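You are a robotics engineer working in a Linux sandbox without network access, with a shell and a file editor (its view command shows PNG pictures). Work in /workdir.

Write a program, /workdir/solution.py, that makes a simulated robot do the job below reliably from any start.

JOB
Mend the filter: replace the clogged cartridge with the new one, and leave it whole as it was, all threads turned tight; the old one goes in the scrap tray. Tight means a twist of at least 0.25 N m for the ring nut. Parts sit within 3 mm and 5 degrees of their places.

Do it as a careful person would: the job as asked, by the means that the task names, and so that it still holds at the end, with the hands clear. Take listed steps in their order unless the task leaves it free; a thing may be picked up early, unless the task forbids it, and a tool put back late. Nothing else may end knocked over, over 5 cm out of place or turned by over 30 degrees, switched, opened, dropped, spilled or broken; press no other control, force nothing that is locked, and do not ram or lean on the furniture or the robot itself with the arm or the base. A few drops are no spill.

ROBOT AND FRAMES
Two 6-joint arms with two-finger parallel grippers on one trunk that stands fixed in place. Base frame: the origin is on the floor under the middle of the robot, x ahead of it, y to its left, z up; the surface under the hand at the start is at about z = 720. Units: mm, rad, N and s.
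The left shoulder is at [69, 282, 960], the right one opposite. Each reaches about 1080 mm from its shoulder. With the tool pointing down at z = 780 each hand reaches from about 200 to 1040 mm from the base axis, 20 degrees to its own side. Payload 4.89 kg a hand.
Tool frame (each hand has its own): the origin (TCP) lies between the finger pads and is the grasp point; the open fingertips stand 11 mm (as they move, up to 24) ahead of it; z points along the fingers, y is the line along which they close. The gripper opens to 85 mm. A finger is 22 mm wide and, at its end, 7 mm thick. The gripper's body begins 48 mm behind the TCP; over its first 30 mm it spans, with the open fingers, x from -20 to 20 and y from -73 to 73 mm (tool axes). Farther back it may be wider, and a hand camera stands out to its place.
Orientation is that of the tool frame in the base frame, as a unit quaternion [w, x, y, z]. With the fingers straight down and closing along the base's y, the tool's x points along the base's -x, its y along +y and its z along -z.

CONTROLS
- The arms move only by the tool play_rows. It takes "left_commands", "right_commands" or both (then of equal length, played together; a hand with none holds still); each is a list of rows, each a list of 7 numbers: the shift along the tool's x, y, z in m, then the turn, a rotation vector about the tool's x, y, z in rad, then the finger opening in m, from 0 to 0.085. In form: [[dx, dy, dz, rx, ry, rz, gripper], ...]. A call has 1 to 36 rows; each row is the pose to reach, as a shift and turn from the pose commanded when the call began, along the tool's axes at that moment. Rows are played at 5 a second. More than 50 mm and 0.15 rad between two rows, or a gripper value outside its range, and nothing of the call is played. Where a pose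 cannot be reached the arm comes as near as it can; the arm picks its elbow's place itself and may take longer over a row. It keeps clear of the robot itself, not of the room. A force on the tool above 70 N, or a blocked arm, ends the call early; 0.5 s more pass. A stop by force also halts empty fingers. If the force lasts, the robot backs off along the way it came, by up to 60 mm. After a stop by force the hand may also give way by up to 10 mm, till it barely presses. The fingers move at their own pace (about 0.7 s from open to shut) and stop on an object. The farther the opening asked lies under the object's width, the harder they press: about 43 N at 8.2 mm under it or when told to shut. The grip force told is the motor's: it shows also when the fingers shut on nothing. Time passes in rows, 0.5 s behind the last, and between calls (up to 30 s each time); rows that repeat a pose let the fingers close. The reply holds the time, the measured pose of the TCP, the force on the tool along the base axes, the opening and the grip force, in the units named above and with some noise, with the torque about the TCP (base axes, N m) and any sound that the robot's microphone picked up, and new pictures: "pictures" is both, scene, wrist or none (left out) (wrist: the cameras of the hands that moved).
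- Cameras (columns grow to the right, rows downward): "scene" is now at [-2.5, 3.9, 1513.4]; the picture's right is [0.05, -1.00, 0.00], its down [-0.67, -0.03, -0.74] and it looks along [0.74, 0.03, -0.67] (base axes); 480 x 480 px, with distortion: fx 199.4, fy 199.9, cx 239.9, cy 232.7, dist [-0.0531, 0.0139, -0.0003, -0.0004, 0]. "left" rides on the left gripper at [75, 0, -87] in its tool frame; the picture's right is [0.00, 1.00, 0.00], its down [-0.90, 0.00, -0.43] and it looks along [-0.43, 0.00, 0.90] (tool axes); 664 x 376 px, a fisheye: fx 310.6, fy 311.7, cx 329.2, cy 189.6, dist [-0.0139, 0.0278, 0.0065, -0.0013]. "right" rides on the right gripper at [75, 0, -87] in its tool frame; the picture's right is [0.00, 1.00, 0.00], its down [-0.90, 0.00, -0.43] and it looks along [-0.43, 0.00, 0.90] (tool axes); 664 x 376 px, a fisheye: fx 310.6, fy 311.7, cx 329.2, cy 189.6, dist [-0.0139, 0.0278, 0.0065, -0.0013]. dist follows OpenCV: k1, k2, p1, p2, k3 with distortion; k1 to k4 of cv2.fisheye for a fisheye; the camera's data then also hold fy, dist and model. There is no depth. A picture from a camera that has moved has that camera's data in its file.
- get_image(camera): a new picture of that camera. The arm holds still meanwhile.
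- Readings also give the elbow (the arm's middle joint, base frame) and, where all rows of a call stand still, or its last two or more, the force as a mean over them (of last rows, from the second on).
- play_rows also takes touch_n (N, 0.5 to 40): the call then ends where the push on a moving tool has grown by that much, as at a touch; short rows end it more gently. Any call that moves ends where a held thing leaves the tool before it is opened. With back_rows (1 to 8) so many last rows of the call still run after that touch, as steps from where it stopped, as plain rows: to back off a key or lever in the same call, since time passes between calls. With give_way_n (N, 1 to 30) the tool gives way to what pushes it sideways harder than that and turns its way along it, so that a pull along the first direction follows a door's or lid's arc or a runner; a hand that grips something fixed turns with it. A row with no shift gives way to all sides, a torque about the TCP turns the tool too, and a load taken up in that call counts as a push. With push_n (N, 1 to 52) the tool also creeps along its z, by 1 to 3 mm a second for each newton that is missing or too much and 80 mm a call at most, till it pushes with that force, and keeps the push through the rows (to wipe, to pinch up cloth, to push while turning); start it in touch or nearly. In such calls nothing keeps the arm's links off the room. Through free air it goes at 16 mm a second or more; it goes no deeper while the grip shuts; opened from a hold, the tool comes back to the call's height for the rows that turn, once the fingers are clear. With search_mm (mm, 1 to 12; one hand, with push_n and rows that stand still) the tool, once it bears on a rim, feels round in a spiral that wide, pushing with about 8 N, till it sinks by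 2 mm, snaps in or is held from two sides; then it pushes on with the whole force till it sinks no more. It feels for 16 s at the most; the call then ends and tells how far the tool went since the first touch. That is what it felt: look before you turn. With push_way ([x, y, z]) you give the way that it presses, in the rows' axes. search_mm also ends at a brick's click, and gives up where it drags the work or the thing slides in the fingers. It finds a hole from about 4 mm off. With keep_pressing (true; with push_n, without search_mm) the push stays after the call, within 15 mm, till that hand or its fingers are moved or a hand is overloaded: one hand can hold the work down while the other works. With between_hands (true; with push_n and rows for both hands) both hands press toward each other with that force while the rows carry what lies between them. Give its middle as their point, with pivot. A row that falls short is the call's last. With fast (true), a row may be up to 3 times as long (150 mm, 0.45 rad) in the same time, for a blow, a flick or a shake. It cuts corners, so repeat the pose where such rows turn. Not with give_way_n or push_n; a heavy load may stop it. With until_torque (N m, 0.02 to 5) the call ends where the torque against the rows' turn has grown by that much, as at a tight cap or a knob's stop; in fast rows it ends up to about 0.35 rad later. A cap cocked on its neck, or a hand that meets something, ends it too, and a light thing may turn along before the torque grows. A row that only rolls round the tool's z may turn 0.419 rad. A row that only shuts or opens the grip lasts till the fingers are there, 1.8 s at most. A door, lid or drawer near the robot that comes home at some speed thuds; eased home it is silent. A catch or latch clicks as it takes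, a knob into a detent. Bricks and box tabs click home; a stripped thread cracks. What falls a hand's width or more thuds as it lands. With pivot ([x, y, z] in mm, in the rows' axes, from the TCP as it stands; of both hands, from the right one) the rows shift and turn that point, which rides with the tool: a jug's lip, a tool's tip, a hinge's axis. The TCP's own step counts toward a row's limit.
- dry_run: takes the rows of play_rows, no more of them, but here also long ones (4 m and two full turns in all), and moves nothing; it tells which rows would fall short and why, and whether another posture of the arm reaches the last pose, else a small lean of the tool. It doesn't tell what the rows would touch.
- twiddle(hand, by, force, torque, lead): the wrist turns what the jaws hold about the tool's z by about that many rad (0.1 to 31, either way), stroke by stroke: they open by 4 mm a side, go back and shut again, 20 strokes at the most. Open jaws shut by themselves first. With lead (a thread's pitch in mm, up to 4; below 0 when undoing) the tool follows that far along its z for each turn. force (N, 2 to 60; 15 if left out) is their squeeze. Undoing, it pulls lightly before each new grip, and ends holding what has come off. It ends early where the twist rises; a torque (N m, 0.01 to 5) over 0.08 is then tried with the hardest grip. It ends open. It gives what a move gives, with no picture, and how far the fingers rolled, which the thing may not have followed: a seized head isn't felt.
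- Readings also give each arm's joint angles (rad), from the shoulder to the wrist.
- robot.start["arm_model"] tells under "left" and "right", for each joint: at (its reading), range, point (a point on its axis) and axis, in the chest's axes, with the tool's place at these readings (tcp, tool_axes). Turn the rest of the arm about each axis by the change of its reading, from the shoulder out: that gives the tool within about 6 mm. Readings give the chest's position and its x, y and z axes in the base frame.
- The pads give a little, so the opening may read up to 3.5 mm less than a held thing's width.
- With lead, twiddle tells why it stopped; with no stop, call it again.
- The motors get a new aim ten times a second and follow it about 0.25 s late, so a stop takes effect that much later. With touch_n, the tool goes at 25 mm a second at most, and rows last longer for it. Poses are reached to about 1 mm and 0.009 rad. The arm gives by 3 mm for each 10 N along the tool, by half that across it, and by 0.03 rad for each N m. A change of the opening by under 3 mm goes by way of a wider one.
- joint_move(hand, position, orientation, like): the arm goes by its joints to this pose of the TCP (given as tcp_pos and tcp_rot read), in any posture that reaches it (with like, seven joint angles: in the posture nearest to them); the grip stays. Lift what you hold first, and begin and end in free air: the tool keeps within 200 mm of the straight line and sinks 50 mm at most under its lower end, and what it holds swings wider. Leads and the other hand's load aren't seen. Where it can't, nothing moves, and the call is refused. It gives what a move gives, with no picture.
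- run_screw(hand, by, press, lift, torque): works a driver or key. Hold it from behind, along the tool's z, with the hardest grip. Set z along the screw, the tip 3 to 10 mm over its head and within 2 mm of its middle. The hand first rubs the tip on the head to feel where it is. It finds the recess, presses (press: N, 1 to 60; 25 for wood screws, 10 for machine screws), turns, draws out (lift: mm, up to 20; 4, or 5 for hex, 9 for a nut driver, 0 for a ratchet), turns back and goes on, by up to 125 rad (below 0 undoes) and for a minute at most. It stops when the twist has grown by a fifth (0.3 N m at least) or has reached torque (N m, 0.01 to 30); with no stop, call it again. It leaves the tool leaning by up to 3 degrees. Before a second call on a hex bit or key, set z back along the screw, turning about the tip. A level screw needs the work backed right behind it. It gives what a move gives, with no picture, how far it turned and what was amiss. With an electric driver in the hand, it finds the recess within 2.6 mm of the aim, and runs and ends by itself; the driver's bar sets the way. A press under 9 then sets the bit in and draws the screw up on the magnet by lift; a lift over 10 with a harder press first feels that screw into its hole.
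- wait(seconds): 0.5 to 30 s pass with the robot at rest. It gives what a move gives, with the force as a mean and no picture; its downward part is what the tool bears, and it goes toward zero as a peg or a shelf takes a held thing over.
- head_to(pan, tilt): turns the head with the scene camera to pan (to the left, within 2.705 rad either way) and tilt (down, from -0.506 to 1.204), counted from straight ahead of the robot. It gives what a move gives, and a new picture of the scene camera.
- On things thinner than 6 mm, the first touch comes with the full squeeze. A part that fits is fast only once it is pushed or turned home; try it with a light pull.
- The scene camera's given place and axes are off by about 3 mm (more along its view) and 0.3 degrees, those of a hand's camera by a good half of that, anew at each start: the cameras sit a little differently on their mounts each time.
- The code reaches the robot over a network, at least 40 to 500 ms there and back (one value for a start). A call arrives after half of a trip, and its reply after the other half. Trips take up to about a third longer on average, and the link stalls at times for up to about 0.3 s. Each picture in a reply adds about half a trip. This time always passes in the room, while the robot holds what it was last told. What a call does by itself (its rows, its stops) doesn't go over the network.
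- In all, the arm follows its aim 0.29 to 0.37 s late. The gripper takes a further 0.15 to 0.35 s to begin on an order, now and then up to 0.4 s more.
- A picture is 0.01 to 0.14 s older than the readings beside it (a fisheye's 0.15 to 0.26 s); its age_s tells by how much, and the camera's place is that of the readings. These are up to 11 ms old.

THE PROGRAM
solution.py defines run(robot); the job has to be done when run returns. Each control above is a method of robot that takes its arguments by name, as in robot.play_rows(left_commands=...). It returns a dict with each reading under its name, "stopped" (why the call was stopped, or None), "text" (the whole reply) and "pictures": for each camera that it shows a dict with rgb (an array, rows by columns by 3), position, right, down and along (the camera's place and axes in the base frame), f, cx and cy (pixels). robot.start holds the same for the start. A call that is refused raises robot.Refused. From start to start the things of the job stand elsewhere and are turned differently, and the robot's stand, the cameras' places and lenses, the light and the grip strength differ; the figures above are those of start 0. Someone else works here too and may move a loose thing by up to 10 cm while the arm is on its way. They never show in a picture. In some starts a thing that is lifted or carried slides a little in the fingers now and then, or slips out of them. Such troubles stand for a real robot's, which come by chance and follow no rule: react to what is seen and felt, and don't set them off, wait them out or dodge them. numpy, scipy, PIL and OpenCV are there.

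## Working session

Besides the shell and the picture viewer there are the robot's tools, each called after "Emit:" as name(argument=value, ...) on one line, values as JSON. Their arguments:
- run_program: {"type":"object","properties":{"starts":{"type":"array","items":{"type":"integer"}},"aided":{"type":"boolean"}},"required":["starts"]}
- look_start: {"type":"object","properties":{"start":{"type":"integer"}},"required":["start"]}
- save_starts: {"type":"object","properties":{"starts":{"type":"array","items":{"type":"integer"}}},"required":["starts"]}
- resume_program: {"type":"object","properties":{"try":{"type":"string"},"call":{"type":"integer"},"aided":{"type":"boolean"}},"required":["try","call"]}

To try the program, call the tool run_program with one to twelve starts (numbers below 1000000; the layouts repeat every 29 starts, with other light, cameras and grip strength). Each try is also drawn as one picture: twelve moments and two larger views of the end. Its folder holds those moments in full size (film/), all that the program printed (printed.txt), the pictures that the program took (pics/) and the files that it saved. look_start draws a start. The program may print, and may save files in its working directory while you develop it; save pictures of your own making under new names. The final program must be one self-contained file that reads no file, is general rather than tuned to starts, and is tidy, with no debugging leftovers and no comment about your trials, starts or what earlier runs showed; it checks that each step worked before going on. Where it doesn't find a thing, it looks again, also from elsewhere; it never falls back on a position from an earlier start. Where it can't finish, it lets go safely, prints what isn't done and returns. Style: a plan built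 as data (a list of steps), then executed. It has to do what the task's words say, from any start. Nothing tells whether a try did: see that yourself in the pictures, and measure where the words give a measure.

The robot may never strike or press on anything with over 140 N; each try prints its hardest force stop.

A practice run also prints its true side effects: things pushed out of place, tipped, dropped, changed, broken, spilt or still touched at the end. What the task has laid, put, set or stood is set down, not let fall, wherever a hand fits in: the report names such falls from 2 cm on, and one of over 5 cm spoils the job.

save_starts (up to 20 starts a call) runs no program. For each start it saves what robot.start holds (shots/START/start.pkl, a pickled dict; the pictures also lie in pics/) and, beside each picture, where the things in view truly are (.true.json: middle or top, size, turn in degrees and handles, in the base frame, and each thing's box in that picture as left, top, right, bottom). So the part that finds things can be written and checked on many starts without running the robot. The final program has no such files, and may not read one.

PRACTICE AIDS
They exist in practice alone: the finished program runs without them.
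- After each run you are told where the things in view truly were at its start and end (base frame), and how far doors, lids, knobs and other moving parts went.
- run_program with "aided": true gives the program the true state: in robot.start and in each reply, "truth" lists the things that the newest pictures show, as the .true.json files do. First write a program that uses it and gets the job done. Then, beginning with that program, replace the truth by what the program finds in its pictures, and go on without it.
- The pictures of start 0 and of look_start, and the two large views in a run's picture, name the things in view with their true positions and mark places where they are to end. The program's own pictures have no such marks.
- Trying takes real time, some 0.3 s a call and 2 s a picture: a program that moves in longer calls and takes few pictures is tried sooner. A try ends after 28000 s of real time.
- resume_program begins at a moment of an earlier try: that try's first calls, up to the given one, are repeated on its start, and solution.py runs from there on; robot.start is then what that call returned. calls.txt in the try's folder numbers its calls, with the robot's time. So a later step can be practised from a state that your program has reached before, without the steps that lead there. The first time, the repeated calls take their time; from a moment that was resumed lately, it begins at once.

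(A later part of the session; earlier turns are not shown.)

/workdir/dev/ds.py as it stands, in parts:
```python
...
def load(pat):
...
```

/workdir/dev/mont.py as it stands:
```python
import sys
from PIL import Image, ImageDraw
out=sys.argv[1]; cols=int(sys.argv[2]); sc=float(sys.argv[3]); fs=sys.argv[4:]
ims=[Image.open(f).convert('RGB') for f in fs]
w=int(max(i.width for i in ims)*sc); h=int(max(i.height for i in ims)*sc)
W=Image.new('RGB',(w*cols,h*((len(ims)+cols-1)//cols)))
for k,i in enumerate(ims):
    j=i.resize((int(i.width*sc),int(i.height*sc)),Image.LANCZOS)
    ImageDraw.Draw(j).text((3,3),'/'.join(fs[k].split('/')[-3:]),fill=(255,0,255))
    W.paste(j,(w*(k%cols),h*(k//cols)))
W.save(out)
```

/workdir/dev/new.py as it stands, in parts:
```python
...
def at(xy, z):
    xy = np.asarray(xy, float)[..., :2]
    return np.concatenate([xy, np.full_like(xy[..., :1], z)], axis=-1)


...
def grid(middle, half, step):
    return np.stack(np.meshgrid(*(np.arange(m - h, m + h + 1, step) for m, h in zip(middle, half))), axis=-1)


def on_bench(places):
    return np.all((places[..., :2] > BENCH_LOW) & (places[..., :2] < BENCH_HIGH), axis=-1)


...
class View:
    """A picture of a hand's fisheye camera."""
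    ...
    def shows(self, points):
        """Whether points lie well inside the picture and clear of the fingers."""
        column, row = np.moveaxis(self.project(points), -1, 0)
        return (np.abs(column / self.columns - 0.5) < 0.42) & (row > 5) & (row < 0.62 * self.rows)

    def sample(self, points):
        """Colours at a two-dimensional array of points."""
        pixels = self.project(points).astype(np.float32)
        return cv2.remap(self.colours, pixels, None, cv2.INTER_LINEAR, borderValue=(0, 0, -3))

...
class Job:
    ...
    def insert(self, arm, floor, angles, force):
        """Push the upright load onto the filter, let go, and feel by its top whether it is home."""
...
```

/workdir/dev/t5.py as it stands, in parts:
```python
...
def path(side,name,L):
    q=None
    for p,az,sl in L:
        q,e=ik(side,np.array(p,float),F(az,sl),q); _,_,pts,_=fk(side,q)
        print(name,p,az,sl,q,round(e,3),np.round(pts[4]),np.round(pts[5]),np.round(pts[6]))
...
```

```bash
cd /workdir; cat dev/hooks.py dev/chaos.py; cat dev/dump.py; cat dev/mk.sh; cat runs/035_start308/log.txt | cut -c1-200 | tail -70
```

```text
# ---- dev hooks
import pickle, traceback
_run, _fit, _best_of, _attempt, _Arm_init = run, fit, best_of, attempt, Arm.__init__
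_LOG = []; _DATA = []; _T = {}; _ARMS = {}; _NOW = [0]
_NAMES = ('ring nut', 'filter dome', 'clogged cartridge', 'new cartridge', 'scrap tray', 'cartridge rack')
def _log(*a): _LOG.append(' '.join(str(x) for x in a))
def _r(v, n=1): return '(' + ','.join(f'{x:.{n}f}' for x in np.atleast_1d(v)) + ')'
def _init(self, robot, side): _Arm_init(self, robot, side); _ARMS[side] = self
Arm.__init__ = _init
def fit(part, views, *a):
    s, p = _fit(part, views, *a)
    t = _T.get({DOME.name: 'ring nut'}.get(part.name, part.name)); e = ''
    if t and p is not None:
        c = np.array(t['centre'], float) + (6 * axis_of(p) if part is not DOME else 0)
        e = 'err ' + _r(p[:3] - c)
    _log('    FIT', part.name, len(views), f'{s:.2f}', _r(p, 2) if p is not None else None, e)
    return s, p
def best_of(part, poses, views, reach):
    s, p = _best_of(part, poses, views, reach)
    if len(poses) == 9 and traceback.extract_stack()[-2].name == 'take': _log('    HOVER', part.name, f'{s:.2f}', _r(p[:2] - poses[4, :2]))
    if traceback.extract_stack()[-2].name == 'load_sank':
        t = _T.get({DOME.name: 'ring nut'}.get(part.name, part.name)); e = ''
        if t: e = 'err ' + _r(p[:3] - np.array(t['centre'], float) - (6 * axis_of(p) if part is not DOME else 0))
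        _log('    SLIDE', part.name, f'{s:.2f}', _r(p[:3] - poses[8, :3]), e)
    return s, p
def attempt(robot, job, name, action):
    _log('STEP', name, 'errs', _r(job.left.camera_error), _r(job.right.camera_error), 'turned %.2f' % job.turned)
    def act(j):
        try: action(j)
        except Exception as e: _log('SETBACK', repr(e)); raise
    return _attempt(robot, job, name, act)
class _Proxy:
    def __init__(s, robot): s._r = robot; s.n = 0; s.cmd = {}
    def __getattr__(s, k): return getattr(s._r, k)
    def play_rows(s, **kw):
        side = 'left' if 'left_commands' in kw else 'right'
        arm = _ARMS[side]
        asked = kw.get('pictures')
        if s.aided and (arm.load or traceback.extract_stack()[-4].name == 'nut_is_tight') and not asked: kw['pictures'] = 'wrist'
        r = s._r.play_rows(**kw); s.n += 1
        fr = [f.name for f in traceback.extract_stack()[:-1] if f.name not in ('move', 'shift', 'travel', '_chaos')][-2:]
        p = np.array(r[side + '_tcp_pos']); R = Rotation.from_quat(np.roll(r[side + '_tcp_rot'], -1)).as_matrix()
        a = Rotation.from_matrix(R @ TOOL_DOWN).as_euler('ZYX')
        row = np.array(kw[side + '_commands'][-1]); cp, cR = s.cmd.get(side, (arm.position, arm.axes))
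        cp, cR = cp + cR @ row[:3] * 1000, cR @ Rotation.from_rotvec(row[3:6]).as_matrix()
        dev = p - cp
        s.cmd[side] = (p, R) if r['stopped'] or 'push_n' in kw else (cp, cR)
        extra = [x[:110] for x in r['text'].split('head pan, tilt')[-1].split('\n')[1:] if x.strip() and 'pics/' not in x and 'stops so far' not in x]
        _log(f"{s.n} [{r['time']:.0f}] {side[0]} {'/'.join(fr)}", _r(p), _r(a, 2), 'F' + _r(r[side + '_force']), 'Mz', r[side + '_moment'][2], 'op', r[side + '_opening'], r[side + '_grip_force'], extra or '')
        for t in r.get('truth') or []:
            if 'centre' in t and t['name'] in _NAMES:
                old = _T.get(t['name']); _T[t['name']] = t; c = np.array(t['centre'])
                near = np.linalg.norm(c - p) < 90
                if near and (arm.load or (fr[0] == 'nut_is_tight' and t['name'] == 'ring nut')): _log('      ', t['name'], t['centre'], t['yaw'], t['tilt'], 'in tool', _r(R.T @ (c - p)))
                elif old and np.linalg.norm(c - old['centre']) > 3: _log('       CHANGED', t['name'], old['centre'], t['centre'], t['yaw'], t['tilt'])
        if asked: _DATA.append(dict(tag='/'.join(fr), cam=side, n=s.n, pic=r['pictures'].get(side), truth=r.get('truth'), err=R @ arm.camera_error, load=arm.load and (arm.load.part.name, arm.load.foot, arm.load.axis), p=p, R=R))
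        return r
def run(robot):
    P = _Proxy(robot); P.aided = 'truth' in robot.start
    for t in robot.start.get('truth') or []:
        if 'centre' in t: _T[t['name']] = t
    try: _run(P)
    finally:
        open('log.txt', 'w').write('\n'.join(_LOG) + '\n')
        pickle.dump(_DATA, open('data.pkl', 'wb'))

_ms = lip_score
def lip_score(*a):
    s = _ms(*a); _log('    LIP', f'{s:.2f}'); return s
_play = _Proxy.play_rows
_C = {'count': {}, 'rng': None}
def _chaos(s, **kw):
    side = 'left' if 'left_commands' in kw else 'right'; arm = _ARMS[side]; key = side + '_commands'
    if _C['rng'] is None: _C['rng'] = np.random.default_rng(int(abs(s._r.start['left_force'][0] * 1000 + s._r.start['left_tcp_pos'][0] * 10 + s._r.start['right_tcp_pos'][1] * 170)))
    rng = _C['rng']; names = [f.name for f in traceback.extract_stack()]
    if arm.load and 'carry' in names and len(kw[key]) > 6:
        step = names[names.index('act') + 1]
        if _C['count'].get(step, 0) < 1 and rng.random() < 0.85:
            _C['count'][step] = _C['count'].get(step, 0) + 1
            rows = [list(r) for r in kw[key]]; k = int(rng.integers(0, len(rows) - 4)); g = rows[0][6]
            rows = rows[:k + 4]
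            for r in rows[k:]: r[6] = g + 0.022
            _log('CHAOS', step, k, len(kw[key]))
            _play(s, **{key: rows})
            r = dict(_play(s, **{key: [[0, 0, 0, 0, 0, 0, g]] * 4})); r['stopped'] = 'the held thing left the tool'
            return r
    return _play(s, **kw)
_Proxy.play_rows = _chaos
import sys,pickle
from PIL import Image
D=pickle.load(open(sys.argv[1]+'/data.pkl','rb'))
for n in map(int,sys.argv[2:]):
    for d in D:
        if d['n']==n: Image.fromarray(d['pic']['rgb']).save(f'/tmp/d{n}.png')
cd /workdir; cat dev/new.py dev/hooks.py $@ > solution.py; python3 -c "import ast;ast.parse(open('solution.py').read())"
170 [593] l find/look_from (351.3,-0.4,959.2) (-0.00,0.00,0.00) F(0.1,-0.6,-0.1) Mz -0.02 op 85.4 0.1 
    FIT new cartridge 1 0.64 (352.00,169.25,735.75,-3.13,0.00) err (-0.0,-2.7,1.8)
171 [597] l inspect/look_from (338.3,127.1,895.0) (-0.00,0.00,0.00) F(0.3,-0.2,0.8) Mz 0.01 op 85.4 0.0 
172 [600] l inspect/look_from (338.5,208.6,895.3) (-0.00,-0.00,0.00) F(-0.5,0.0,0.0) Mz 0.02 op 85.4 0.0 
    FIT new cartridge 2 0.38 (352.00,172.25,734.00,-3.13,0.00) err (-0.0,0.3,0.0)
SETBACK Setback('the new cartridge is nowhere to be seen')
173 [603] l inspect/look_from (336.2,134.0,892.5) (0.01,-0.01,-0.00) F(0.6,0.3,0.0) Mz -0.01 op 85.4 0.1 
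174 [605] l inspect/look_from (338.1,211.3,895.6) (-0.00,0.00,-0.00) F(-0.2,0.0,-1.1) Mz -0.01 op 85.4 0.1 
    FIT new cartridge 2 0.00 (272.50,51.50,750.25,0.00,1.57) err (-85.5,-120.5,10.2)
175 [610] l find/look_from (610.4,160.0,963.5) (-0.00,0.00,-0.00) F(0.3,-0.6,0.1) Mz -0.01 op 85.4 0.1 
    FIT new cartridge 1 0.39 (636.25,42.75,760.75,0.00,1.57) err (278.2,-129.2,20.8)
176 [613] l find/look_from (470.9,299.2,959.5) (-0.00,0.00,0.01) F(-0.2,-0.5,-0.4) Mz 0.01 op 85.4 0.0 
    FIT new cartridge 1 0.57 (353.25,169.75,727.25,-3.13,0.00) err (1.2,-2.2,-6.8)
177 [617] l inspect/look_from (335.1,129.9,894.6) (0.00,-0.01,-0.00) F(-0.1,1.0,-0.8) Mz 0.02 op 85.4 0.0 
178 [620] l inspect/look_from (337.4,209.6,889.4) (0.00,0.00,0.01) F(-0.8,0.3,-0.5) Mz -0.03 op 85.4 0.2 
    FIT new cartridge 2 0.00 (273.00,49.50,750.25,0.00,1.57) err (-85.0,-122.5,10.2)
179 [625] l find/look_from (621.6,380.7,963.2) (-0.00,-0.00,-0.00) F(0.2,0.3,-0.9) Mz -0.02 op 85.4 0.1 
    FIT new cartridge 1 0.48 (722.00,265.50,777.75,0.00,1.57) err (364.0,93.5,37.8)
180 [628] l inspect/look_from (685.6,226.0,897.7) (-0.00,-0.00,-0.00) F(0.8,-0.4,-0.3) Mz 0.01 op 85.4 0.0 
181 [631] l inspect/look_from (686.9,305.1,894.6) (0.01,0.00,-0.00) F(0.0,0.3,-0.2) Mz -0.02 op 85.4 0.0 
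    FIT new cartridge 2 0.34 (733.50,243.75,736.75,-1.42,0.00) err (374.6,77.7,2.8)
182 [636] l find/look_from (469.8,61.8,956.9) (-0.00,0.01,0.00) F(0.4,-0.6,-0.3) Mz 0.01 op 85.4 0.0 
    FIT new cartridge 1 0.32 (364.50,170.75,733.75,-3.11,0.00) err (12.5,-1.1,-0.2)
183 [640] l find/look_from (618.4,-61.6,963.4) (-0.00,-0.00,0.00) F(-0.1,-1.2,-0.1) Mz 0.05 op 85.4 0.1 
    FIT new cartridge 1 0.37 (734.50,106.25,774.75,0.00,1.57) err (376.5,-65.8,34.8)
184 [644] l find/look_from (468.7,-198.7,958.8) (0.00,-0.00,-0.00) F(0.7,0.5,0.6) Mz 0.02 op 85.4 0.0 
    FIT new cartridge 1 0.41 (490.00,-89.50,749.50,-2.25,0.00) err (135.8,-256.8,15.5)
185 [649] l find/look_from (349.5,300.1,959.5) (-0.00,0.00,-0.00) F(-0.2,-0.3,-0.1) Mz -0.02 op 85.4 0.1 
    FIT new cartridge 1 0.68 (352.00,174.25,738.25,-3.12,0.00) err (-0.0,2.4,4.2)
186 [653] l inspect/look_from (339.3,132.3,894.5) (-0.00,0.00,-0.00) F(0.4,-0.2,-0.2) Mz -0.02 op 85.4 0.0 
187 [656] l inspect/look_from (337.9,212.7,895.6) (0.01,0.00,0.01) F(0.6,-0.6,-0.3) Mz -0.03 op 85.4 0.1 
    FIT new cartridge 2 0.38 (352.00,171.75,733.75,-3.14,0.00) err (0.0,-0.2,-0.2)
188 [660] l find/look_from (347.6,1.8,960.1) (-0.00,-0.00,-0.01) F(0.9,-0.2,-0.3) Mz 0.02 op 85.4 0.0 
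    FIT new cartridge 1 0.70 (351.00,168.00,737.50,-3.13,0.00) err (-1.0,-3.9,3.5)
189 [663] l inspect/look_from (341.2,127.7,894.1) (-0.00,0.00,-0.00) F(0.2,0.7,0.0) Mz 0.0 op 85.4 0.1 
190 [666] l inspect/look_from (333.3,207.7,898.5) (0.01,-0.01,0.00) F(-0.5,-0.1,0.4) Mz 0.01 op 85.4 0.0 
    FIT new cartridge 2 0.38 (351.50,171.00,735.25,-3.12,0.00) err (-0.5,-0.9,1.2)
SETBACK Setback('the new cartridge is nowhere to be seen')
191 [669] l inspect/look_from (335.9,133.0,895.4) (-0.00,0.00,0.00) F(0.0,-0.7,0.2) Mz -0.01 op 85.4 0.1 
192 [672] l inspect/look_from (338.8,210.5,894.4) (-0.00,0.00,-0.00) F(1.2,-0.4,-0.6) Mz 0.02 op 85.4 0.0 
    FIT new cartridge 2 0.00 (272.50,51.50,750.25,0.00,1.57) err (-85.5,-120.5,10.2)
193 [676] l find/look_from (609.0,167.3,959.1) (-0.00,0.00,-0.00) F(-0.6,-0.4,0.5) Mz 0.05 op 85.4 0.1 
    FIT new cartridge 1 0.38 (633.25,47.25,764.75,0.00,1.57) err (275.2,-124.8,24.8)
194 [680] l find/look_from (470.0,296.8,958.7) (0.01,-0.00,0.00) F(-0.7,0.6,0.0) Mz 0.02 op 85.4 0.0 
    FIT new cartridge 1 0.30 (365.00,171.75,732.75,3.12,0.00) err (13.0,-0.4,-1.2)
195 [683] l find/look_from (618.7,377.6,959.8) (-0.00,0.00,-0.00) F(0.5,-0.1,0.7) Mz 0.03 op 85.4 0.1 
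    FIT new cartridge 1 0.45 (719.50,262.50,772.25,0.00,1.57) err (361.5,90.5,32.2)
196 [687] l inspect/look_from (683.6,220.4,892.8) (-0.00,0.00,-0.00) F(0.1,-0.5,0.2) Mz -0.01 op 85.4 0.0 
197 [690] l inspect/look_from (686.4,306.2,897.5) (0.01,0.00,0.00) F(-0.6,-0.1,0.5) Mz -0.02 op 85.4 0.0 
    FIT new cartridge 2 0.33 (736.25,243.75,730.75,-1.48,0.00) err (377.7,77.7,-3.2)
198 [695] l find/look_from (469.5,61.4,962.6) (-0.00,-0.01,-0.00) F(0.0,0.0,-0.5) Mz 0.01 op 85.4 0.1 
    FIT new cartridge 1 0.30 (364.50,173.25,726.00,-3.11,0.00) err (12.5,1.4,-8.0)
199 [698] l find/look_from (622.8,-62.4,958.1) (-0.00,-0.00,-0.00) F(0.3,-0.3,0.1) Mz -0.01 op 85.4 0.0 
    FIT new cartridge 1 0.40 (737.50,103.75,769.75,0.00,1.57) err (379.5,-68.2,29.8)
200 [702] l find/look_from (468.6,-202.0,959.9) (0.00,0.00,-0.00) F(0.0,-0.1,0.0) Mz 0.0 op 85.4 0.0 
    FIT new cartridge 1 0.41 (491.00,-87.00,743.00,-2.25,0.00) err (136.8,-254.3,9.0)
201 [708] l find/look_from (348.1,301.1,963.6) (0.00,0.01,0.00) F(0.6,-0.2,0.3) Mz -0.02 op 85.4 0.1 
    FIT new cartridge 1 0.68 (352.75,173.00,735.25,-3.11,0.00) err (0.7,1.2,1.2)
202 [712] l inspect/look_from (335.9,131.9,892.9) (-0.00,0.00,0.00) F(0.5,0.1,-0.6) Mz 0.03 op 85.4 0.0 
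203 [715] l inspect/look_from (337.7,213.5,892.9) (0.01,0.00,-0.00) F(0.5,0.1,0.3) Mz 0.02 op 85.4 0.0 
    FIT new cartridge 2 0.00 (272.50,52.75,750.25,0.00,1.57) err (-85.5,-119.2,10.2)
204 [718] l find/look_from (349.7,-0.8,960.1) (-0.00,-0.00,0.00) F(0.4,0.2,0.3) Mz -0.06 op 85.4 0.1 
    FIT new cartridge 1 0.70 (351.50,168.50,737.00,-3.13,0.00) err (-0.5,-3.4,3.0)
205 [722] l inspect/look_from (337.1,128.2,897.9) (-0.00,-0.00,0.00) F(-0.6,-0.9,-0.6) Mz 0.02 op 85.4 0.0 
206 [725] l inspect/look_from (335.4,209.2,892.0) (-0.00,-0.00,0.00) F(-0.6,0.0,0.9) Mz -0.01 op 85.4 0.1 
    FIT new cartridge 2 0.00 (271.25,48.25,750.25,0.00,1.57) err (-86.8,-123.8,10.2)
SETBACK Setback('the new cartridge is nowhere to be seen')
STEP let go errs (-0.7,-0.8,0.8) (-4.4,-0.8,4.0) turned 0.00
STEP take the hands clear errs (-0.7,-0.8,0.8) (-4.4,-0.8,4.0) turned 0.00
207 [729] l clear_hands/rest (431.0,433.4,999.5) (0.01,0.00,-0.00) F(0.7,-0.2,-0.5) Mz 0.01 op 85.4 0.0 
```

```bash
cd /workdir; sed -n 440,485p dev/new.py; python3 dev/dump.py runs/035_start308 171 172 173 174 186 187; python3 dev/mont.py /tmp/m.png 2 1 /tmp/d171.png /tmp/d172.png /tmp/d173.png /tmp/d174.png
```

```text
        return pose

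    def find_tray(self):
        arm = self.use(self.right)
        for place in arm.viewpoints(*([] if self.tray is None else [self.tray])):
            for _ in range(3):
                seen = tray_in(arm.look_from(place + (15, 0), SURVEY_Z - 30))
                if seen is None:
                    break
                if apart(seen, place) < 20:
                    self.tray = seen
                    return
                place = seen
        raise Setback("the scrap tray is nowhere to be seen")

    def free_spot(self, arm):
        """A bare patch of the table, beside the filter on the arm's own side if there is one."""
        wish = self.axis + (-160, 135 * arm.own_side)
        for place in arm.viewpoints(wish):
            places, bare = floor_plan(arm.look_from(place, SURVEY_Z), TABLE, is_table)
            spots = places[(room_in(bare) > 56) & (apart(places, self.axis) > CLEAR + 10) & (places[..., 0] > BENCH_LOW[0] + 80)]
            spots = spots[~self.in_sweep(spots)] if arm is self.left else spots
            if len(spots):
                return spots[apart(spots, wish).argmin()]
        raise Setback("there is no bare place on the table")

    def in_sweep(self, places):
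        """Whether the hand that turns the nut would brush a cartridge there."""
        headings = np.linspace(STROKE_LOW, STROKE_HIGH, 8)
        offset = places[..., :2] - self.axis
        behind = -offset @ [np.cos(headings), np.sin(headings)]
        beside = np.abs(offset @ [-np.sin(headings), np.cos(headings)])
        return np.any((behind > -30) & (behind < 220) & (beside < 62 + 0.6 * np.clip(behind, 0, 50)), axis=-1)

    # Taking and putting

    def take(self, arm, part, pose, angles, along, ahead, gap):
        """Grip the part so far along from its foot, its axis so far ahead of the TCP, and lift it."""
        axis = axis_of(pose)
        if part is DOME and stands(pose):
            foot = at(pose, SEAT if apart(pose, self.axis) < 10 else TABLE)
        else:
            foot = pose[:3] - part.middle * axis
        if not stands(pose) and pose[2] < TABLE + part.radius + 4:
            foot[2] = TABLE + part.radius
        place = foot + along * axis - ahead * tool_axes(angles)[:, 2]
```

View /tmp/m.png

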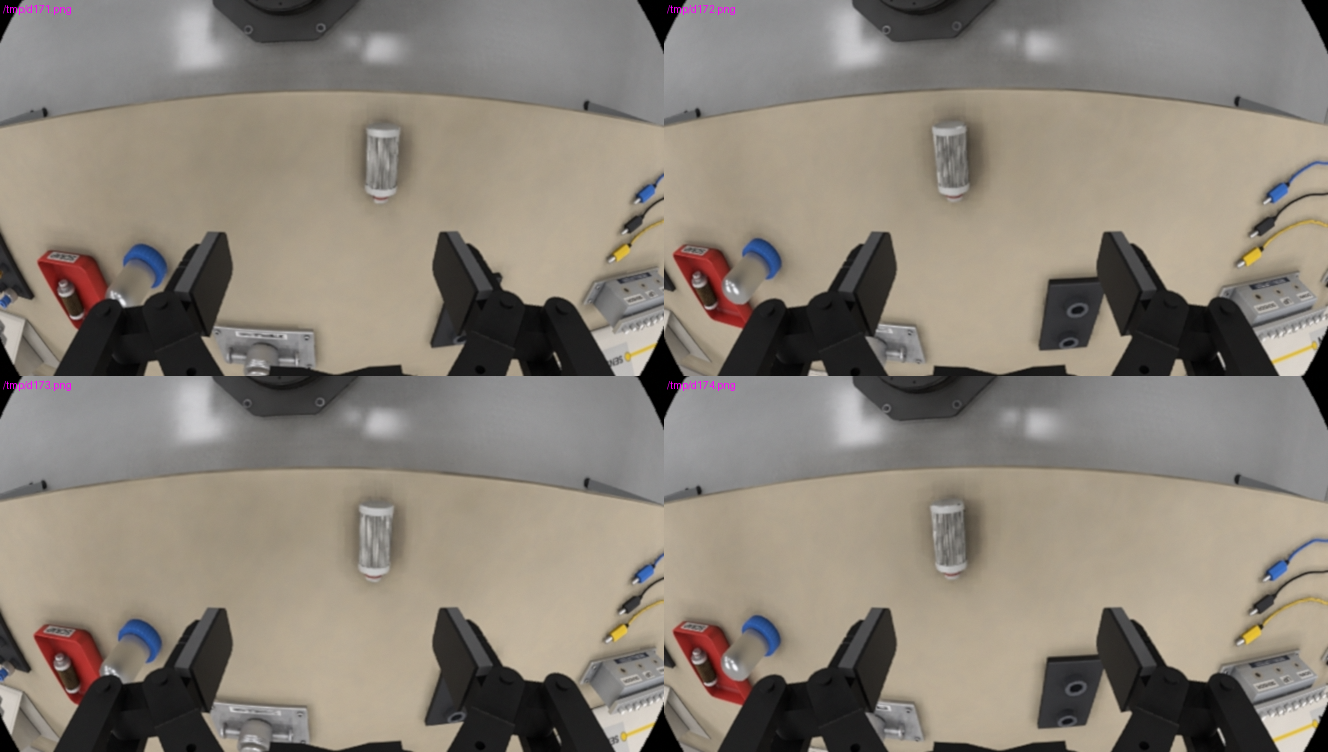

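```bash
cd /workdir; cat > dev/t10.py <<'E'
import sys,pickle,glob,numpy as np,cv2
sys.path.insert(0,'dev')
import new as S
def both(pic):
    v=S.View(pic,np.zeros(3))
    r,g,b=cv2.split(np.log(cv2.GaussianBlur(pic["rgb"].astype(np.float32),(0,0),0.8)+8))
    raw=cv2.merge([r-b,r-g,(r+g+b)/3]); old=raw[100,300]-v.colours[100,300]
    v.colours=raw
    pts=S.at(S.grid(v.eye[:2],(220,220),4),S.TABLE)
    up=v.sample(pts)[S.on_bench(pts)&v.shows(pts)]
    if len(up)<10: return old,old*np.nan,len(up)
    counts,bins=np.histogram(up[:,0],np.arange(-0.5,1.0,0.02))
    c=bins[np.convolve(counts,np.ones(3),'same').argmax()]+0.01
    return old,np.median(up[np.abs(up[:,0]-c)<0.05],axis=0),len(up)
D=[];N=[]
for f in sorted(glob.glob('runs/0[1-3]*/data.pkl')):
    for d in pickle.load(open(f,'rb')):
        if d['pic'] is None: continue
        o,n,k=both(d['pic']); D.append(n-o); N.append(k)
        if not (abs(n-o)[0]<0.03 and abs(n-o)[2]<0.25) or k<600: print(f,d['n'],d['tag'],d['p'].round(),o.round(2),n.round(2),k)
D=np.array(D); print(len(D),np.nanpercentile(D,[1,10,50,90,99],axis=0).round(3),np.percentile(N,[0,1,50]))
E
python3 dev/t10.py | tail -70
```

```text
Traceback (most recent call last):
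  File "/workdir/dev/t10.py", line 20, in <module>
    if not (abs(n-o)[0]<0.03 and abs(n-o)[2]<0.25) or k<600: print(f,d['n'],d['tag'],d['p'].round(),o.round(2),n.round(2),k)
                                                                     ~^^^^^
KeyError: 'n'
```

```bash
cd /workdir; grep -n "STEP\|SETBACK\|CHAOS\|CHANGED" runs/035_start307/log.txt | cut -c1-200; awk '/STEP lay the clogged/{f=1} f' runs/035_start307/log.txt | cut -c1-190 | head -90
```

```text
1:STEP find the filter errs (0.0,0.0,0.0) (0.0,0.0,0.0) turned 19.00
12:STEP find the new cartridge and see that it is out of the way errs (0.0,0.0,0.0) (0.0,0.0,0.0) turned 19.00
18:STEP find the scrap tray errs (0.0,0.0,0.0) (0.0,0.0,0.0) turned 19.00
22:STEP undo the ring nut errs (0.0,0.0,0.0) (0.0,0.0,0.0) turned 19.00
69:       CHANGED ring nut [632.0, 35.0, 777.0] [632.0, 36.0, 781.0] -41.0 0
71:       CHANGED ring nut [632.0, 36.0, 781.0] [632.0, 35.0, 777.0] -40.0 0
72:STEP stand the dome and the nut aside errs (0.1,0.9,5.2) (1.1,2.1,-0.2) turned 0.00
86:CHAOS remove_dome 10 16
89:       CHANGED ring nut [633.0, 35.0, 793.0] [464.0, -103.0, 729.0] -45.0 0
92:SETBACK Setback('the dome with its ring nut slipped from the fingers')
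97:STEP lay the clogged cartridge in the scrap tray errs (0.1,0.9,5.2) (1.1,2.1,-0.2) turned 0.00
111:CHAOS scrap_old_cartridge 4 11
113:       CHANGED clogged cartridge [568.0, -244.0, 912.0] [514.0, -281.0, 748.0] 97.0 59
115:SETBACK Setback('the clogged cartridge slipped from the fingers')
124:SETBACK Setback('the clogged cartridge is not in the tray')
132:SETBACK Setback('the fingers met something beside the clogged cartridge')
142:       CHANGED scrap tray [557.0, -245.0, 735.0] [560.0, -246.0, 736.0] -94.0 2
173:SETBACK Setback('the scrap tray is nowhere to be seen')
STEP lay the clogged cartridge in the scrap tray errs (0.1,0.9,5.2) (1.1,2.1,-0.2) turned 0.00
74 [249] r inspect/look_from (617.4,-9.2,893.7) (-0.00,-0.01,0.00) F(-0.7,-0.5,-0.9) Mz -0.01 op 85.2 0.0 
75 [252] r inspect/look_from (618.3,75.4,895.9) (0.00,-0.01,-0.01) F(-0.3,0.1,-0.5) Mz -0.01 op 85.2 0.0 
    FIT clogged cartridge 2 0.74 (631.90,35.37,804.25,0.00,1.57) err (-0.1,0.4,-2.8)
76 [257] r scrap_old_cartridge/take (619.5,34.2,873.1) (-0.00,-0.90,0.00) F(0.7,0.5,-0.6) Mz 0.0 op 52.6 0.1 
    HOVER clogged cartridge 0.76 (3.0,0.0)
77 [258] r take/settle (620.9,36.2,874.6) (-0.00,-0.91,-0.00) F(0.0,0.2,1.0) Mz -0.03 op 52.6 0.0 
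78 [261] r scrap_old_cartridge/take (620.4,34.2,818.4) (-0.00,-0.91,-0.00) F(0.3,-0.5,0.4) Mz -0.01 op 52.6 0.1 
79 [263] r scrap_old_cartridge/take (620.3,34.6,818.6) (0.01,-0.91,0.00) F(1.2,2.8,0.5) Mz 0.04 op 27.8 27.8 
80 [265] r scrap_old_cartridge/take (622.2,35.3,842.7) (0.01,-0.91,-0.00) F(0.6,-0.4,-0.7) Mz -0.04 op 27.8 28.5 ['heard: pop']
       clogged cartridge [634.0, 35.0, 825.0] -90.0 1 in tool (6.7,-0.4,20.2)
    SLIDE clogged cartridge 0.88 (0.0,0.0,-5.0) err (-0.2,0.3,-7.7)
81 [269] r find_tray/look_from (574.5,-244.2,932.6) (-0.00,0.00,0.00) F(-0.1,0.3,-0.2) Mz -0.02 op 27.8 28.1 
       clogged cartridge [568.0, -244.0, 912.0] -91.0 52 in tool (6.5,0.2,20.6)
CHAOS scrap_old_cartridge 4 11
82 [272] r put_down/carry (577.4,-249.3,847.2) (-0.00,0.51,0.01) F(1.3,0.3,1.2) Mz 0.02 op 40.9 0.0 ['heard: thud']
       CHANGED clogged cartridge [568.0, -244.0, 912.0] [514.0, -281.0, 748.0] 97.0 59
83 [274] r put_down/carry (577.4,-249.2,846.9) (-0.00,0.50,0.01) F(-0.2,0.1,0.7) Mz -0.03 op 17.6 0.0 
SETBACK Setback('the clogged cartridge slipped from the fingers')
84 [277] r attempt/let_go (576.1,-250.0,895.9) (-0.00,0.50,0.01) F(0.4,0.0,-1.1) Mz -0.03 op 33.0 0.0 
85 [281] r inspect/look_from (543.2,-285.2,895.5) (0.00,0.00,-0.00) F(0.3,-0.5,-0.2) Mz 0.01 op 85.2 0.2 
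86 [283] r inspect/look_from (542.9,-204.5,893.6) (0.00,-0.01,-0.00) F(-0.7,-1.2,-1.4) Mz -0.01 op 85.2 0.0 
    FIT clogged cartridge 2 0.68 (516.31,-283.37,753.25,0.00,1.57) err (2.3,-2.4,-0.8)
87 [287] r inspect/look_from (499.6,-322.6,895.1) (-0.00,0.00,0.00) F(-0.9,0.1,0.2) Mz -0.02 op 85.2 0.0 
88 [289] r inspect/look_from (501.7,-243.4,895.2) (-0.00,0.00,0.00) F(0.1,-0.1,-0.2) Mz -0.04 op 85.2 0.1 
    FIT clogged cartridge 2 0.62 (508.31,-281.12,744.25,3.06,0.00) err (0.3,-0.6,-3.8)
89 [292] r find_tray/look_from (573.4,-245.8,931.0) (0.01,0.00,-0.01) F(-0.8,-0.2,0.5) Mz -0.02 op 85.2 0.1 
SETBACK Setback('the clogged cartridge is not in the tray')
90 [295] r inspect/look_from (493.7,-323.1,896.7) (-0.00,-0.00,0.01) F(-0.8,0.5,-0.7) Mz -0.01 op 85.2 0.0 
91 [298] r inspect/look_from (492.0,-239.7,891.9) (-0.00,-0.00,-0.00) F(-0.7,0.2,0.5) Mz 0.0 op 85.2 0.0 
    FIT clogged cartridge 2 0.60 (509.31,-280.37,741.00,-0.15,0.00) err (-10.6,1.5,-7.0)
92 [302] r take_lying/take (500.3,-278.3,812.2) (-0.14,-0.00,0.04) F(-0.5,-0.1,0.2) Mz -0.03 op 42.9 0.0 
    HOVER clogged cartridge 0.48 (0.0,3.0)
93 [303] r take/settle (500.2,-279.5,812.2) (-0.15,-0.00,0.04) F(0.2,-0.2,-0.4) Mz -0.04 op 42.9 0.1 
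94 [306] r take_lying/take (500.1,-279.5,772.8) (-0.15,-0.00,0.03) F(0.5,-0.4,1.3) Mz 0.0 op 42.9 0.1 ['stopped in row 2 (right hand): the force on the tool changed by as much as was asked; 
SETBACK Setback('the fingers met something beside the clogged cartridge')
95 [309] r attempt/let_go (501.1,-282.0,894.6) (-0.15,0.00,0.04) F(-0.4,-0.4,0.0) Mz -0.01 op 57.8 0.0 
96 [312] r inspect/look_from (493.3,-320.2,894.7) (-0.00,-0.00,0.00) F(0.2,-0.1,-0.5) Mz -0.01 op 84.7 0.0 
97 [315] r inspect/look_from (494.3,-239.5,895.1) (-0.00,-0.00,0.00) F(-0.1,-0.3,0.1) Mz 0.01 op 84.7 0.1 
    FIT clogged cartridge 2 0.62 (510.31,-283.12,740.50,3.09,0.00) err (2.3,-2.4,-7.5)
98 [319] r take_lying/take (501.6,-285.0,810.2) (-0.05,0.00,0.02) F(-0.4,-0.3,-0.2) Mz -0.02 op 43.5 0.0 
    HOVER clogged cartridge 0.48 (-3.0,3.0)
99 [320] r take/settle (501.5,-282.1,812.2) (-0.05,-0.01,0.01) F(0.3,0.1,0.4) Mz -0.01 op 43.5 0.0 
100 [323] r take_lying/take (501.5,-283.0,757.4) (-0.06,0.00,0.01) F(0.0,0.4,0.1) Mz -0.02 op 43.5 0.1 
101 [329] r take_lying/take (501.5,-282.9,757.6) (-0.05,0.01,0.01) F(-0.3,0.4,0.4) Mz -0.01 op 29.5 33.3 
       CHANGED scrap tray [557.0, -245.0, 735.0] [560.0, -246.0, 736.0] -94.0 2
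102 [332] r take_lying/take (502.5,-282.4,781.2) (-0.06,0.01,0.01) F(-0.3,0.1,-1.3) Mz 0.01 op 29.5 33.0 
       clogged cartridge [516.0, -281.0, 772.0] 98.0 58 in tool (-13.5,2.1,9.1)
       scrap tray [561.0, -245.0, 760.0] -94.0 1 in tool (-56.4,40.4,21.2)
103 [335] r find_tray/look_from (573.5,-244.0,930.3) (0.01,-0.00,0.01) F(0.5,0.4,-1.3) Mz 0.0 op 29.5 32.6 
       clogged cartridge [587.0, -242.0, 921.0] 101.0 59 in tool (-13.5,1.9,9.3)
       scrap tray [630.0, -204.0, 909.0] -90.0 1 in tool (-56.7,39.5,21.7)
104 [337] r find_tray/look_from (624.5,-162.2,929.1) (-0.00,0.01,-0.00) F(0.6,-0.1,-0.8) Mz -0.05 op 29.5 33.0 
       clogged cartridge [638.0, -161.0, 920.0] 100.0 58 in tool (-13.5,1.3,9.0)
       scrap tray [681.0, -122.0, 907.0] -91.0 1 in tool (-56.5,40.4,21.8)
105 [341] r find_tray/look_from (485.4,-297.1,930.5) (0.01,-0.00,-0.00) F(-0.5,-0.9,-1.4) Mz 0.02 op 29.5 32.8 
       clogged cartridge [499.0, -295.0, 921.0] 100.0 59 in tool (-13.6,2.0,9.6)
       scrap tray [542.0, -257.0, 909.0] -90.0 1 in tool (-56.8,39.6,21.7)
106 [344] r find_tray/look_from (636.0,-382.9,930.7) (-0.00,-0.00,-0.00) F(-0.7,-0.3,-0.7) Mz -0.01 op 29.5 32.6 
       clogged cartridge [649.0, -381.0, 921.0] 100.0 59 in tool (-13.0,1.9,9.7)
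       scrap tray [693.0, -343.0, 909.0] -91.0 1 in tool (-56.9,40.1,21.7)
107 [348] r find_tray/look_from (483.8,-59.7,929.2) (-0.00,0.00,-0.00) F(0.1,-0.5,-1.2) Mz 0.0 op 29.5 33.1 
       clogged cartridge [497.0, -58.0, 920.0] 100.0 58 in tool (-13.2,1.8,9.2)
       scrap tray [540.0, -20.0, 907.0] -91.0 1 in tool (-56.1,39.9,22.1)
108 [351] r find_tray/look_from (639.8,59.0,929.6) (-0.00,0.00,-0.00) F(0.1,-0.2,-0.8) Mz 0.0 op 29.5 32.8 
       clogged cartridge [653.0, 61.0, 920.0] 100.0 58 in tool (-13.2,2.1,9.6)
       scrap tray [697.0, 99.0, 908.0] -91.0 1 in tool (-57.1,40.2,21.5)
109 [354] r find_tray/look_from (480.9,199.1,930.4) (0.00,-0.00,-0.00) F(0.1,-0.1,-1.2) Mz 0.01 op 29.5 32.6 
       clogged cartridge [494.0, 201.0, 921.0] 100.0 58 in tool (-13.1,1.9,9.4)
       scrap tray [537.0, 239.0, 909.0] -90.0 1 in tool (-56.2,39.7,21.5)
110 [359] r find_tray/look_from (365.7,-297.4,928.4) (0.00,0.01,0.00) F(-0.4,-0.4,-0.8) Mz 0.01 op 29.5 33.0 
       clogged cartridge [379.0, -296.0, 919.0] 100.0 58 in tool (-13.4,1.3,9.3)
       scrap tray [422.0, -257.0, 906.0] -90.0 1 in tool (-56.6,40.1,22.1)
111 [363] r find_tray/look_from (364.9,-1.7,930.3) (-0.01,-0.01,0.00) F(0.4,-0.1,-1.3) Mz 0.02 op 28.9 33.1 
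       clogged cartridge [378.0, 0.0, 921.0] 99.0 59 in tool (-13.0,1.7,9.4)
       scrap tray [422.0, 38.0, 909.0] -91.0 1 in tool (-56.7,40.0,21.8)
SETBACK Setback('the scrap tray is nowhere to be seen')
112 [364] r attempt/let_go (364.9,-1.7,930.3) (-0.01,-0.01,0.00) F(-0.3,0.3,-1.5) Mz 0.01 op 28.9 32.7 
       clogged cartridge [378.0, 0.0, 921.0] 99.0 59 in tool (-13.0,1.7,9.4)
       scrap tray [422.0, 38.0, 909.0] -91.0 1 in tool (-56.7,40.0,21.8)
113 [367] r free_spot/look_from (474.3,-100.4,960.1) (0.01,0.00,-0.00) F(-0.6,0.0,-1.1) Mz -0.02 op 28.9 33.3 
       clogged cartridge [487.0, -99.0, 951.0] 100.0 58 in tool (-12.7,1.4,9.1)
       scrap tray [531.0, -60.0, 938.0] -90.0 1 in tool (-57.0,40.1,21.8)
```

```bash
cd /workdir; sed -i "s/d\['n'\],/d.get('n'),/" dev/t10.py; python3 dev/t10.py | tail -50
```

```text
Traceback (most recent call last):
  File "/workdir/dev/t10.py", line 20, in <module>
    if not (abs(n-o)[0]<0.03 and abs(n-o)[2]<0.25) or k<600: print(f,d.get('n'),d['tag'],d['p'].round(),o.round(2),n.round(2),k)
                                                                                         ~^^^^^
KeyError: 'p'
```

```bash
cd /workdir; awk '/STEP push the new/{f=1} /STEP put the dome/{f=0} f' runs/035_start305/log.txt | cut -c1-170 | grep -v "inspect/look_from\|find/look_from" | head -90
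```

```text
STEP push the new cartridge home errs (-3.7,0.5,5.2) (-0.2,0.8,4.8) turned 0.00
89 [295] r use/rest (428.0,-427.7,999.1) (-0.00,-0.00,0.00) F(0.6,-0.3,-0.8) Mz -0.02 op 84.7 0.1 
    FIT new cartridge 2 0.82 (697.00,169.00,756.50,0.00,1.57) err (0.0,0.0,-3.5)
92 [306] l take_standing/take (697.1,167.8,824.9) (0.00,0.00,0.00) F(0.2,0.5,0.1) Mz 0.02 op 52.6 0.1 
    HOVER new cartridge 0.91 (0.0,0.0)
93 [307] l take/settle (697.3,169.8,823.0) (0.00,0.00,0.00) F(0.1,-0.2,0.0) Mz 0.04 op 52.6 0.0 
94 [310] l take_standing/take (696.8,169.1,766.8) (0.00,0.00,0.00) F(0.0,-0.4,0.4) Mz 0.02 op 52.6 0.0 
95 [313] l take_standing/take (696.9,169.1,766.8) (0.00,0.00,0.00) F(0.4,0.1,-0.2) Mz 0.02 op 27.9 42.5 
96 [315] l take_standing/take (696.7,168.9,790.4) (0.00,0.00,0.00) F(0.4,-0.3,-0.6) Mz -0.01 op 27.9 42.4 
       new cartridge [697.0, 169.0, 778.0] 22.0 0 in tool (-0.3,0.1,12.4)
    SLIDE new cartridge 0.80 (0.0,0.0,2.0) err (-0.2,-0.1,-1.9)
CHAOS fit_new_cartridge 4 11
97 [318] l insert/carry (632.2,34.3,876.5) (-0.00,-0.00,0.00) F(-0.7,0.4,-0.6) Mz 0.01 op 39.9 0.1 ['heard: thud']
       CHANGED new cartridge [697.0, 169.0, 778.0] [708.0, 164.0, 734.0] -159.0 90
98 [320] l insert/carry (632.3,34.6,876.7) (0.00,-0.00,-0.00) F(0.0,1.2,0.1) Mz 0.02 op 18.3 0.0 
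       CHANGED new cartridge [708.0, 164.0, 734.0] [753.0, 182.0, 734.0] 17.0 90
SETBACK Setback('the new cartridge slipped from the fingers')
99 [322] l attempt/let_go (632.7,35.0,896.4) (0.00,-0.00,-0.00) F(-0.1,-1.0,-0.2) Mz 0.0 op 33.5 0.1 
    FIT new cartridge 2 0.38 (622.15,39.27,762.75,0.00,1.57) err (-130.8,-142.7,22.8)
    FIT new cartridge 1 0.42 (633.00,47.25,763.25,0.00,1.57) err (-120.0,-134.8,23.2)
    FIT new cartridge 1 0.28 (589.75,65.25,778.75,0.00,1.57) err (-163.2,-116.8,38.8)
    FIT new cartridge 1 0.44 (740.50,212.50,761.00,0.00,1.57) err (-12.5,30.5,21.0)
    FIT new cartridge 1 0.46 (476.75,-100.00,735.50,2.06,0.00) err (-273.4,-287.3,1.5)
    FIT new cartridge 2 0.31 (466.50,-97.00,771.25,0.00,1.57) err (-286.5,-279.0,31.2)
    FIT new cartridge 1 0.39 (746.00,179.50,739.00,1.86,0.00) err (-5.3,-8.2,5.0)
    FIT new cartridge 1 0.52 (473.25,-95.25,746.50,-2.31,0.00) err (-275.7,-272.8,12.5)
    FIT new cartridge 2 0.23 (471.00,-99.25,742.25,3.03,0.00) err (-276.0,-281.9,8.2)
    FIT new cartridge 1 0.24 (291.75,301.25,775.25,0.00,1.57) err (-461.2,119.2,35.2)
    FIT new cartridge 1 0.41 (281.00,13.00,755.00,0.00,1.57) err (-472.0,-169.0,15.0)
SETBACK Setback('the new cartridge is nowhere to be seen')
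    FIT new cartridge 2 0.38 (621.90,39.77,769.75,0.00,1.57) err (-131.1,-142.2,29.8)
    FIT new cartridge 1 0.69 (742.75,185.25,742.75,1.86,0.00) err (-8.5,-2.5,8.8)
    FIT new cartridge 2 0.66 (746.50,186.50,740.75,1.87,0.00) err (-4.7,-1.2,6.8)
119 [392] l free_spot/look_from (473.3,169.3,959.5) (-0.00,-0.00,-0.00) F(-1.0,0.1,0.4) Mz -0.01 op 84.7 0.1 
    FIT new cartridge 2 0.62 (745.50,185.25,743.75,1.89,0.00) err (-5.6,-2.4,9.8)
122 [404] l take_lying/take (741.0,192.9,813.1) (-1.24,0.00,0.24) F(-1.1,-0.7,0.7) Mz 0.0 op 42.8 0.1 
    HOVER new cartridge 0.65 (3.0,0.0)
123 [405] l take/settle (738.6,190.8,814.1) (-1.25,0.00,0.24) F(0.3,0.3,-1.0) Mz -0.01 op 42.8 0.0 
124 [406] l take/settle (738.4,192.2,815.2) (-1.25,-0.00,0.24) F(-0.1,0.6,0.1) Mz 0.0 op 42.8 0.1 
125 [408] l take/settle (740.5,191.0,814.0) (-1.25,-0.00,0.24) F(-0.2,-0.5,-0.4) Mz 0.0 op 42.8 0.0 
126 [411] l take_lying/take (738.9,190.0,760.8) (-1.25,0.00,0.24) F(-0.5,0.1,-0.1) Mz 0.01 op 42.8 0.1 
127 [413] l take_lying/take (740.2,190.5,764.8) (-1.24,0.00,0.25) F(2.0,1.7,8.2) Mz 0.02 op 19.9 5.8 
SETBACK Setback('the fingers missed the new cartridge')
128 [416] l attempt/let_go (739.8,189.7,892.5) (-1.24,0.01,0.24) F(-0.2,-0.1,0.1) Mz 0.04 op 35.4 0.1 
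    FIT new cartridge 2 0.65 (747.25,186.25,738.75,1.88,0.00) err (-3.9,-1.5,4.8)
131 [428] l free_spot/look_from (471.9,170.6,957.1) (0.01,0.00,0.00) F(0.0,-0.3,-0.3) Mz 0.0 op 85.1 0.0 
    FIT new cartridge 2 0.60 (745.50,184.00,742.75,1.86,0.00) err (-5.8,-3.7,8.8)
134 [439] l take_lying/take (737.6,192.4,813.8) (-1.27,-0.00,0.24) F(0.9,-0.6,0.4) Mz 0.0 op 43.1 0.0 
    HOVER new cartridge 0.67 (3.0,3.0)
135 [441] l take/settle (740.3,189.3,813.9) (-1.29,0.00,0.24) F(0.3,0.2,0.0) Mz 0.01 op 43.1 0.1 
136 [442] l take/settle (740.3,190.5,812.5) (-1.28,0.00,0.24) F(-0.5,0.4,0.2) Mz 0.04 op 43.1 0.1 
137 [445] l take_lying/take (738.5,188.9,757.4) (-1.29,-0.01,0.24) F(0.8,0.5,-0.6) Mz -0.03 op 43.1 0.1 
138 [448] l take_lying/take (740.3,188.9,762.4) (-1.28,-0.01,0.24) F(1.9,1.3,9.7) Mz 0.04 op 22.6 24.0 
       CHANGED new cartridge [753.0, 182.0, 734.0] [750.0, 181.0, 734.0] 17.0 90
SETBACK Setback('the fingers missed the new cartridge')
139 [451] l attempt/let_go (739.1,187.6,893.7) (-1.28,0.00,0.24) F(0.1,0.1,-0.7) Mz 0.05 op 37.2 0.1 
       CHANGED new cartridge [750.0, 181.0, 734.0] [746.0, 180.0, 734.0] 17.0 90
    FIT new cartridge 2 0.72 (742.75,185.00,733.75,1.87,0.00) err (-1.5,-0.7,-0.2)
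142 [463] l free_spot/look_from (471.8,168.7,960.7) (-0.00,0.00,0.01) F(0.4,-0.3,0.4) Mz 0.02 op 85.4 0.2 
    FIT new cartridge 2 0.73 (742.50,185.00,734.75,1.87,0.00) err (-1.7,-0.7,0.8)
145 [475] l take_lying/take (734.8,193.3,804.9) (-1.26,0.00,0.24) F(-0.3,-0.4,-0.1) Mz -0.03 op 43.7 0.0 
    HOVER new cartridge 0.81 (3.0,0.0)
146 [476] l take/settle (737.4,190.2,804.6) (-1.27,0.00,0.24) F(-0.5,-0.9,0.2) Mz 0.0 op 43.7 0.1 
147 [477] l take/settle (736.3,190.5,804.9) (-1.27,-0.00,0.24) F(0.4,-0.7,-0.2) Mz -0.01 op 43.7 0.0 
148 [481] l take_lying/take (734.9,192.4,749.6) (-1.26,-0.01,0.24) F(-0.3,0.3,0.2) Mz 0.0 op 43.7 0.1 
149 [482] l take_lying/take (734.9,192.4,749.8) (-1.26,-0.01,0.24) F(-0.4,1.0,0.1) Mz 0.01 op 27.1 35.4 
       CHANGED new cartridge [746.0, 180.0, 734.0] [743.0, 179.0, 734.0] 18.0 90
150 [485] l take_lying/take (735.7,191.8,772.1) (-1.26,-0.01,0.24) F(0.4,0.2,0.7) Mz -0.01 op 27.1 35.5 
       new cartridge [744.0, 178.0, 756.0] 18.0 90 in tool (-15.6,-0.1,16.6)
151 [490] l put_down/carry (484.5,169.8,786.9) (-3.14,-0.01,-0.01) F(0.0,1.0,-0.1) Mz 0.0 op 27.1 35.3 
       new cartridge [469.0, 170.0, 771.0] -89.0 90 in tool (-15.3,-0.2,16.1)
152 [491] l put_down/carry (484.5,169.9,787.1) (-3.14,-0.01,-0.01) F(-0.2,0.1,0.3) Mz -0.01 op 27.1 35.0 
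       new cartridge [469.0, 170.0, 771.0] -89.0 90 in tool (-15.3,-0.1,16.3)
153 [494] l put_aside/put_down (483.9,170.9,749.9) (-3.14,-0.01,-0.01) F(1.4,-0.6,1.0) Mz -0.02 op 27.1 35.8 ['stopped in row 2 (left hand): the force on the tool changed
       new cartridge [468.0, 171.0, 734.0] -90.0 90 in tool (-15.8,-0.1,16.0)
154 [496] l put_down/release (483.8,170.9,749.9) (3.14,-0.01,-0.01) F(0.0,-0.4,0.3) Mz -0.03 op 50.1 0.0 
       CHANGED new cartridge [468.0, 171.0, 734.0] [468.0, 165.0, 734.0] -90.0 90
155 [498] l put_down/release (483.9,168.9,896.1) (3.14,-0.01,-0.01) F(0.8,0.8,1.0) Mz 0.01 op 50.1 0.0 
    FIT new cartridge 2 0.81 (473.05,164.55,731.50,0.01,0.00) err (-0.9,-0.5,-2.5)
159 [514] l fit_new_cartridge/take (492.2,164.3,801.3) (0.01,0.78,0.00) F(-0.6,-0.1,-0.1) Mz -0.01 op 48.3 0.0 
    HOVER new cartridge 0.94 (0.0,0.0)
160 [516] l take/settle (490.1,165.8,803.2) (0.01,0.79,-0.01) F(1.1,-0.4,1.0) Mz 0.0 op 48.3 0.1 
161 [517] l take/settle (490.3,164.7,801.9) (0.01,0.79,0.00) F(-0.1,-0.3,0.3) Mz 0.01 op 48.3 0.1 
162 [520] l fit_new_cartridge/take (491.2,164.5,744.8) (0.01,0.79,0.00) F(0.9,1.0,0.8) Mz 0.02 op 48.3 0.0 
163 [523] l fit_new_cartridge/take (491.1,164.6,744.9) (0.01,0.79,0.00) F(0.4,0.2,0.5) Mz 0.0 op 27.6 42.4 
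164 [525] l fit_new_cartridge/take (489.5,164.5,769.3) (0.01,0.79,0.00) F(0.0,0.5,0.0) Mz -0.02 op 27.6 41.8 
       new cartridge [466.0, 164.0, 758.0] -90.0 90 in tool (8.6,-0.4,24.6)
165 [530] l insert/carry (623.1,35.8,885.7) (0.00,-0.79,0.00) F(1.1,-0.6,0.6) Mz 0.0 op 27.6 42.4 
       new cartridge [634.0, 36.0, 862.0] -106.0 0 in tool (9.1,0.1,24.5)
166 [531] l insert/settle (621.0,34.7,885.6) (0.00,-0.78,0.00) F(-0.5,0.7,0.0) Mz -0.02 op 27.6 42.6 
```

```bash
cd /workdir; grep -h "/take " runs/0[1-3]*/log.txt | awk '{for(i=1;i<=NF;i++) if($i=="op" && $(i+2)>8) print $4, int($(i+1)*2+0.5)/2}' | sort | uniq -c | sort -k2,2 -k3,3n
```

```text
     18 fit_new_cartridge/take 27
      9 fit_new_cartridge/take 27.5
      2 fit_new_cartridge/take 28
     78 scrap_old_cartridge/take 28
      2 scrap_old_cartridge/take 28.5
     14 stand_dome/take 39
     10 stand_dome/take 39.5
      6 stand_dome/take 40
      1 stand_dome/take 48.5
     18 stand_dome/take 54.5
     31 stand_dome/take 55
      4 stand_dome/take 55.5
     26 take_dome/take 39
     49 take_dome/take 39.5
    176 take_dome/take 40
      7 take_dome/take 40.5
      1 take_lying/take 22.5
     18 take_lying/take 27
      7 take_lying/take 27.5
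     12 take_lying/take 28
      2 take_lying/take 29.5
      2 take_standing/take 26.5
     42 take_standing/take 27
     26 take_standing/take 27.5
     23 take_standing/take 28
      3 take_standing/take 28.5
```

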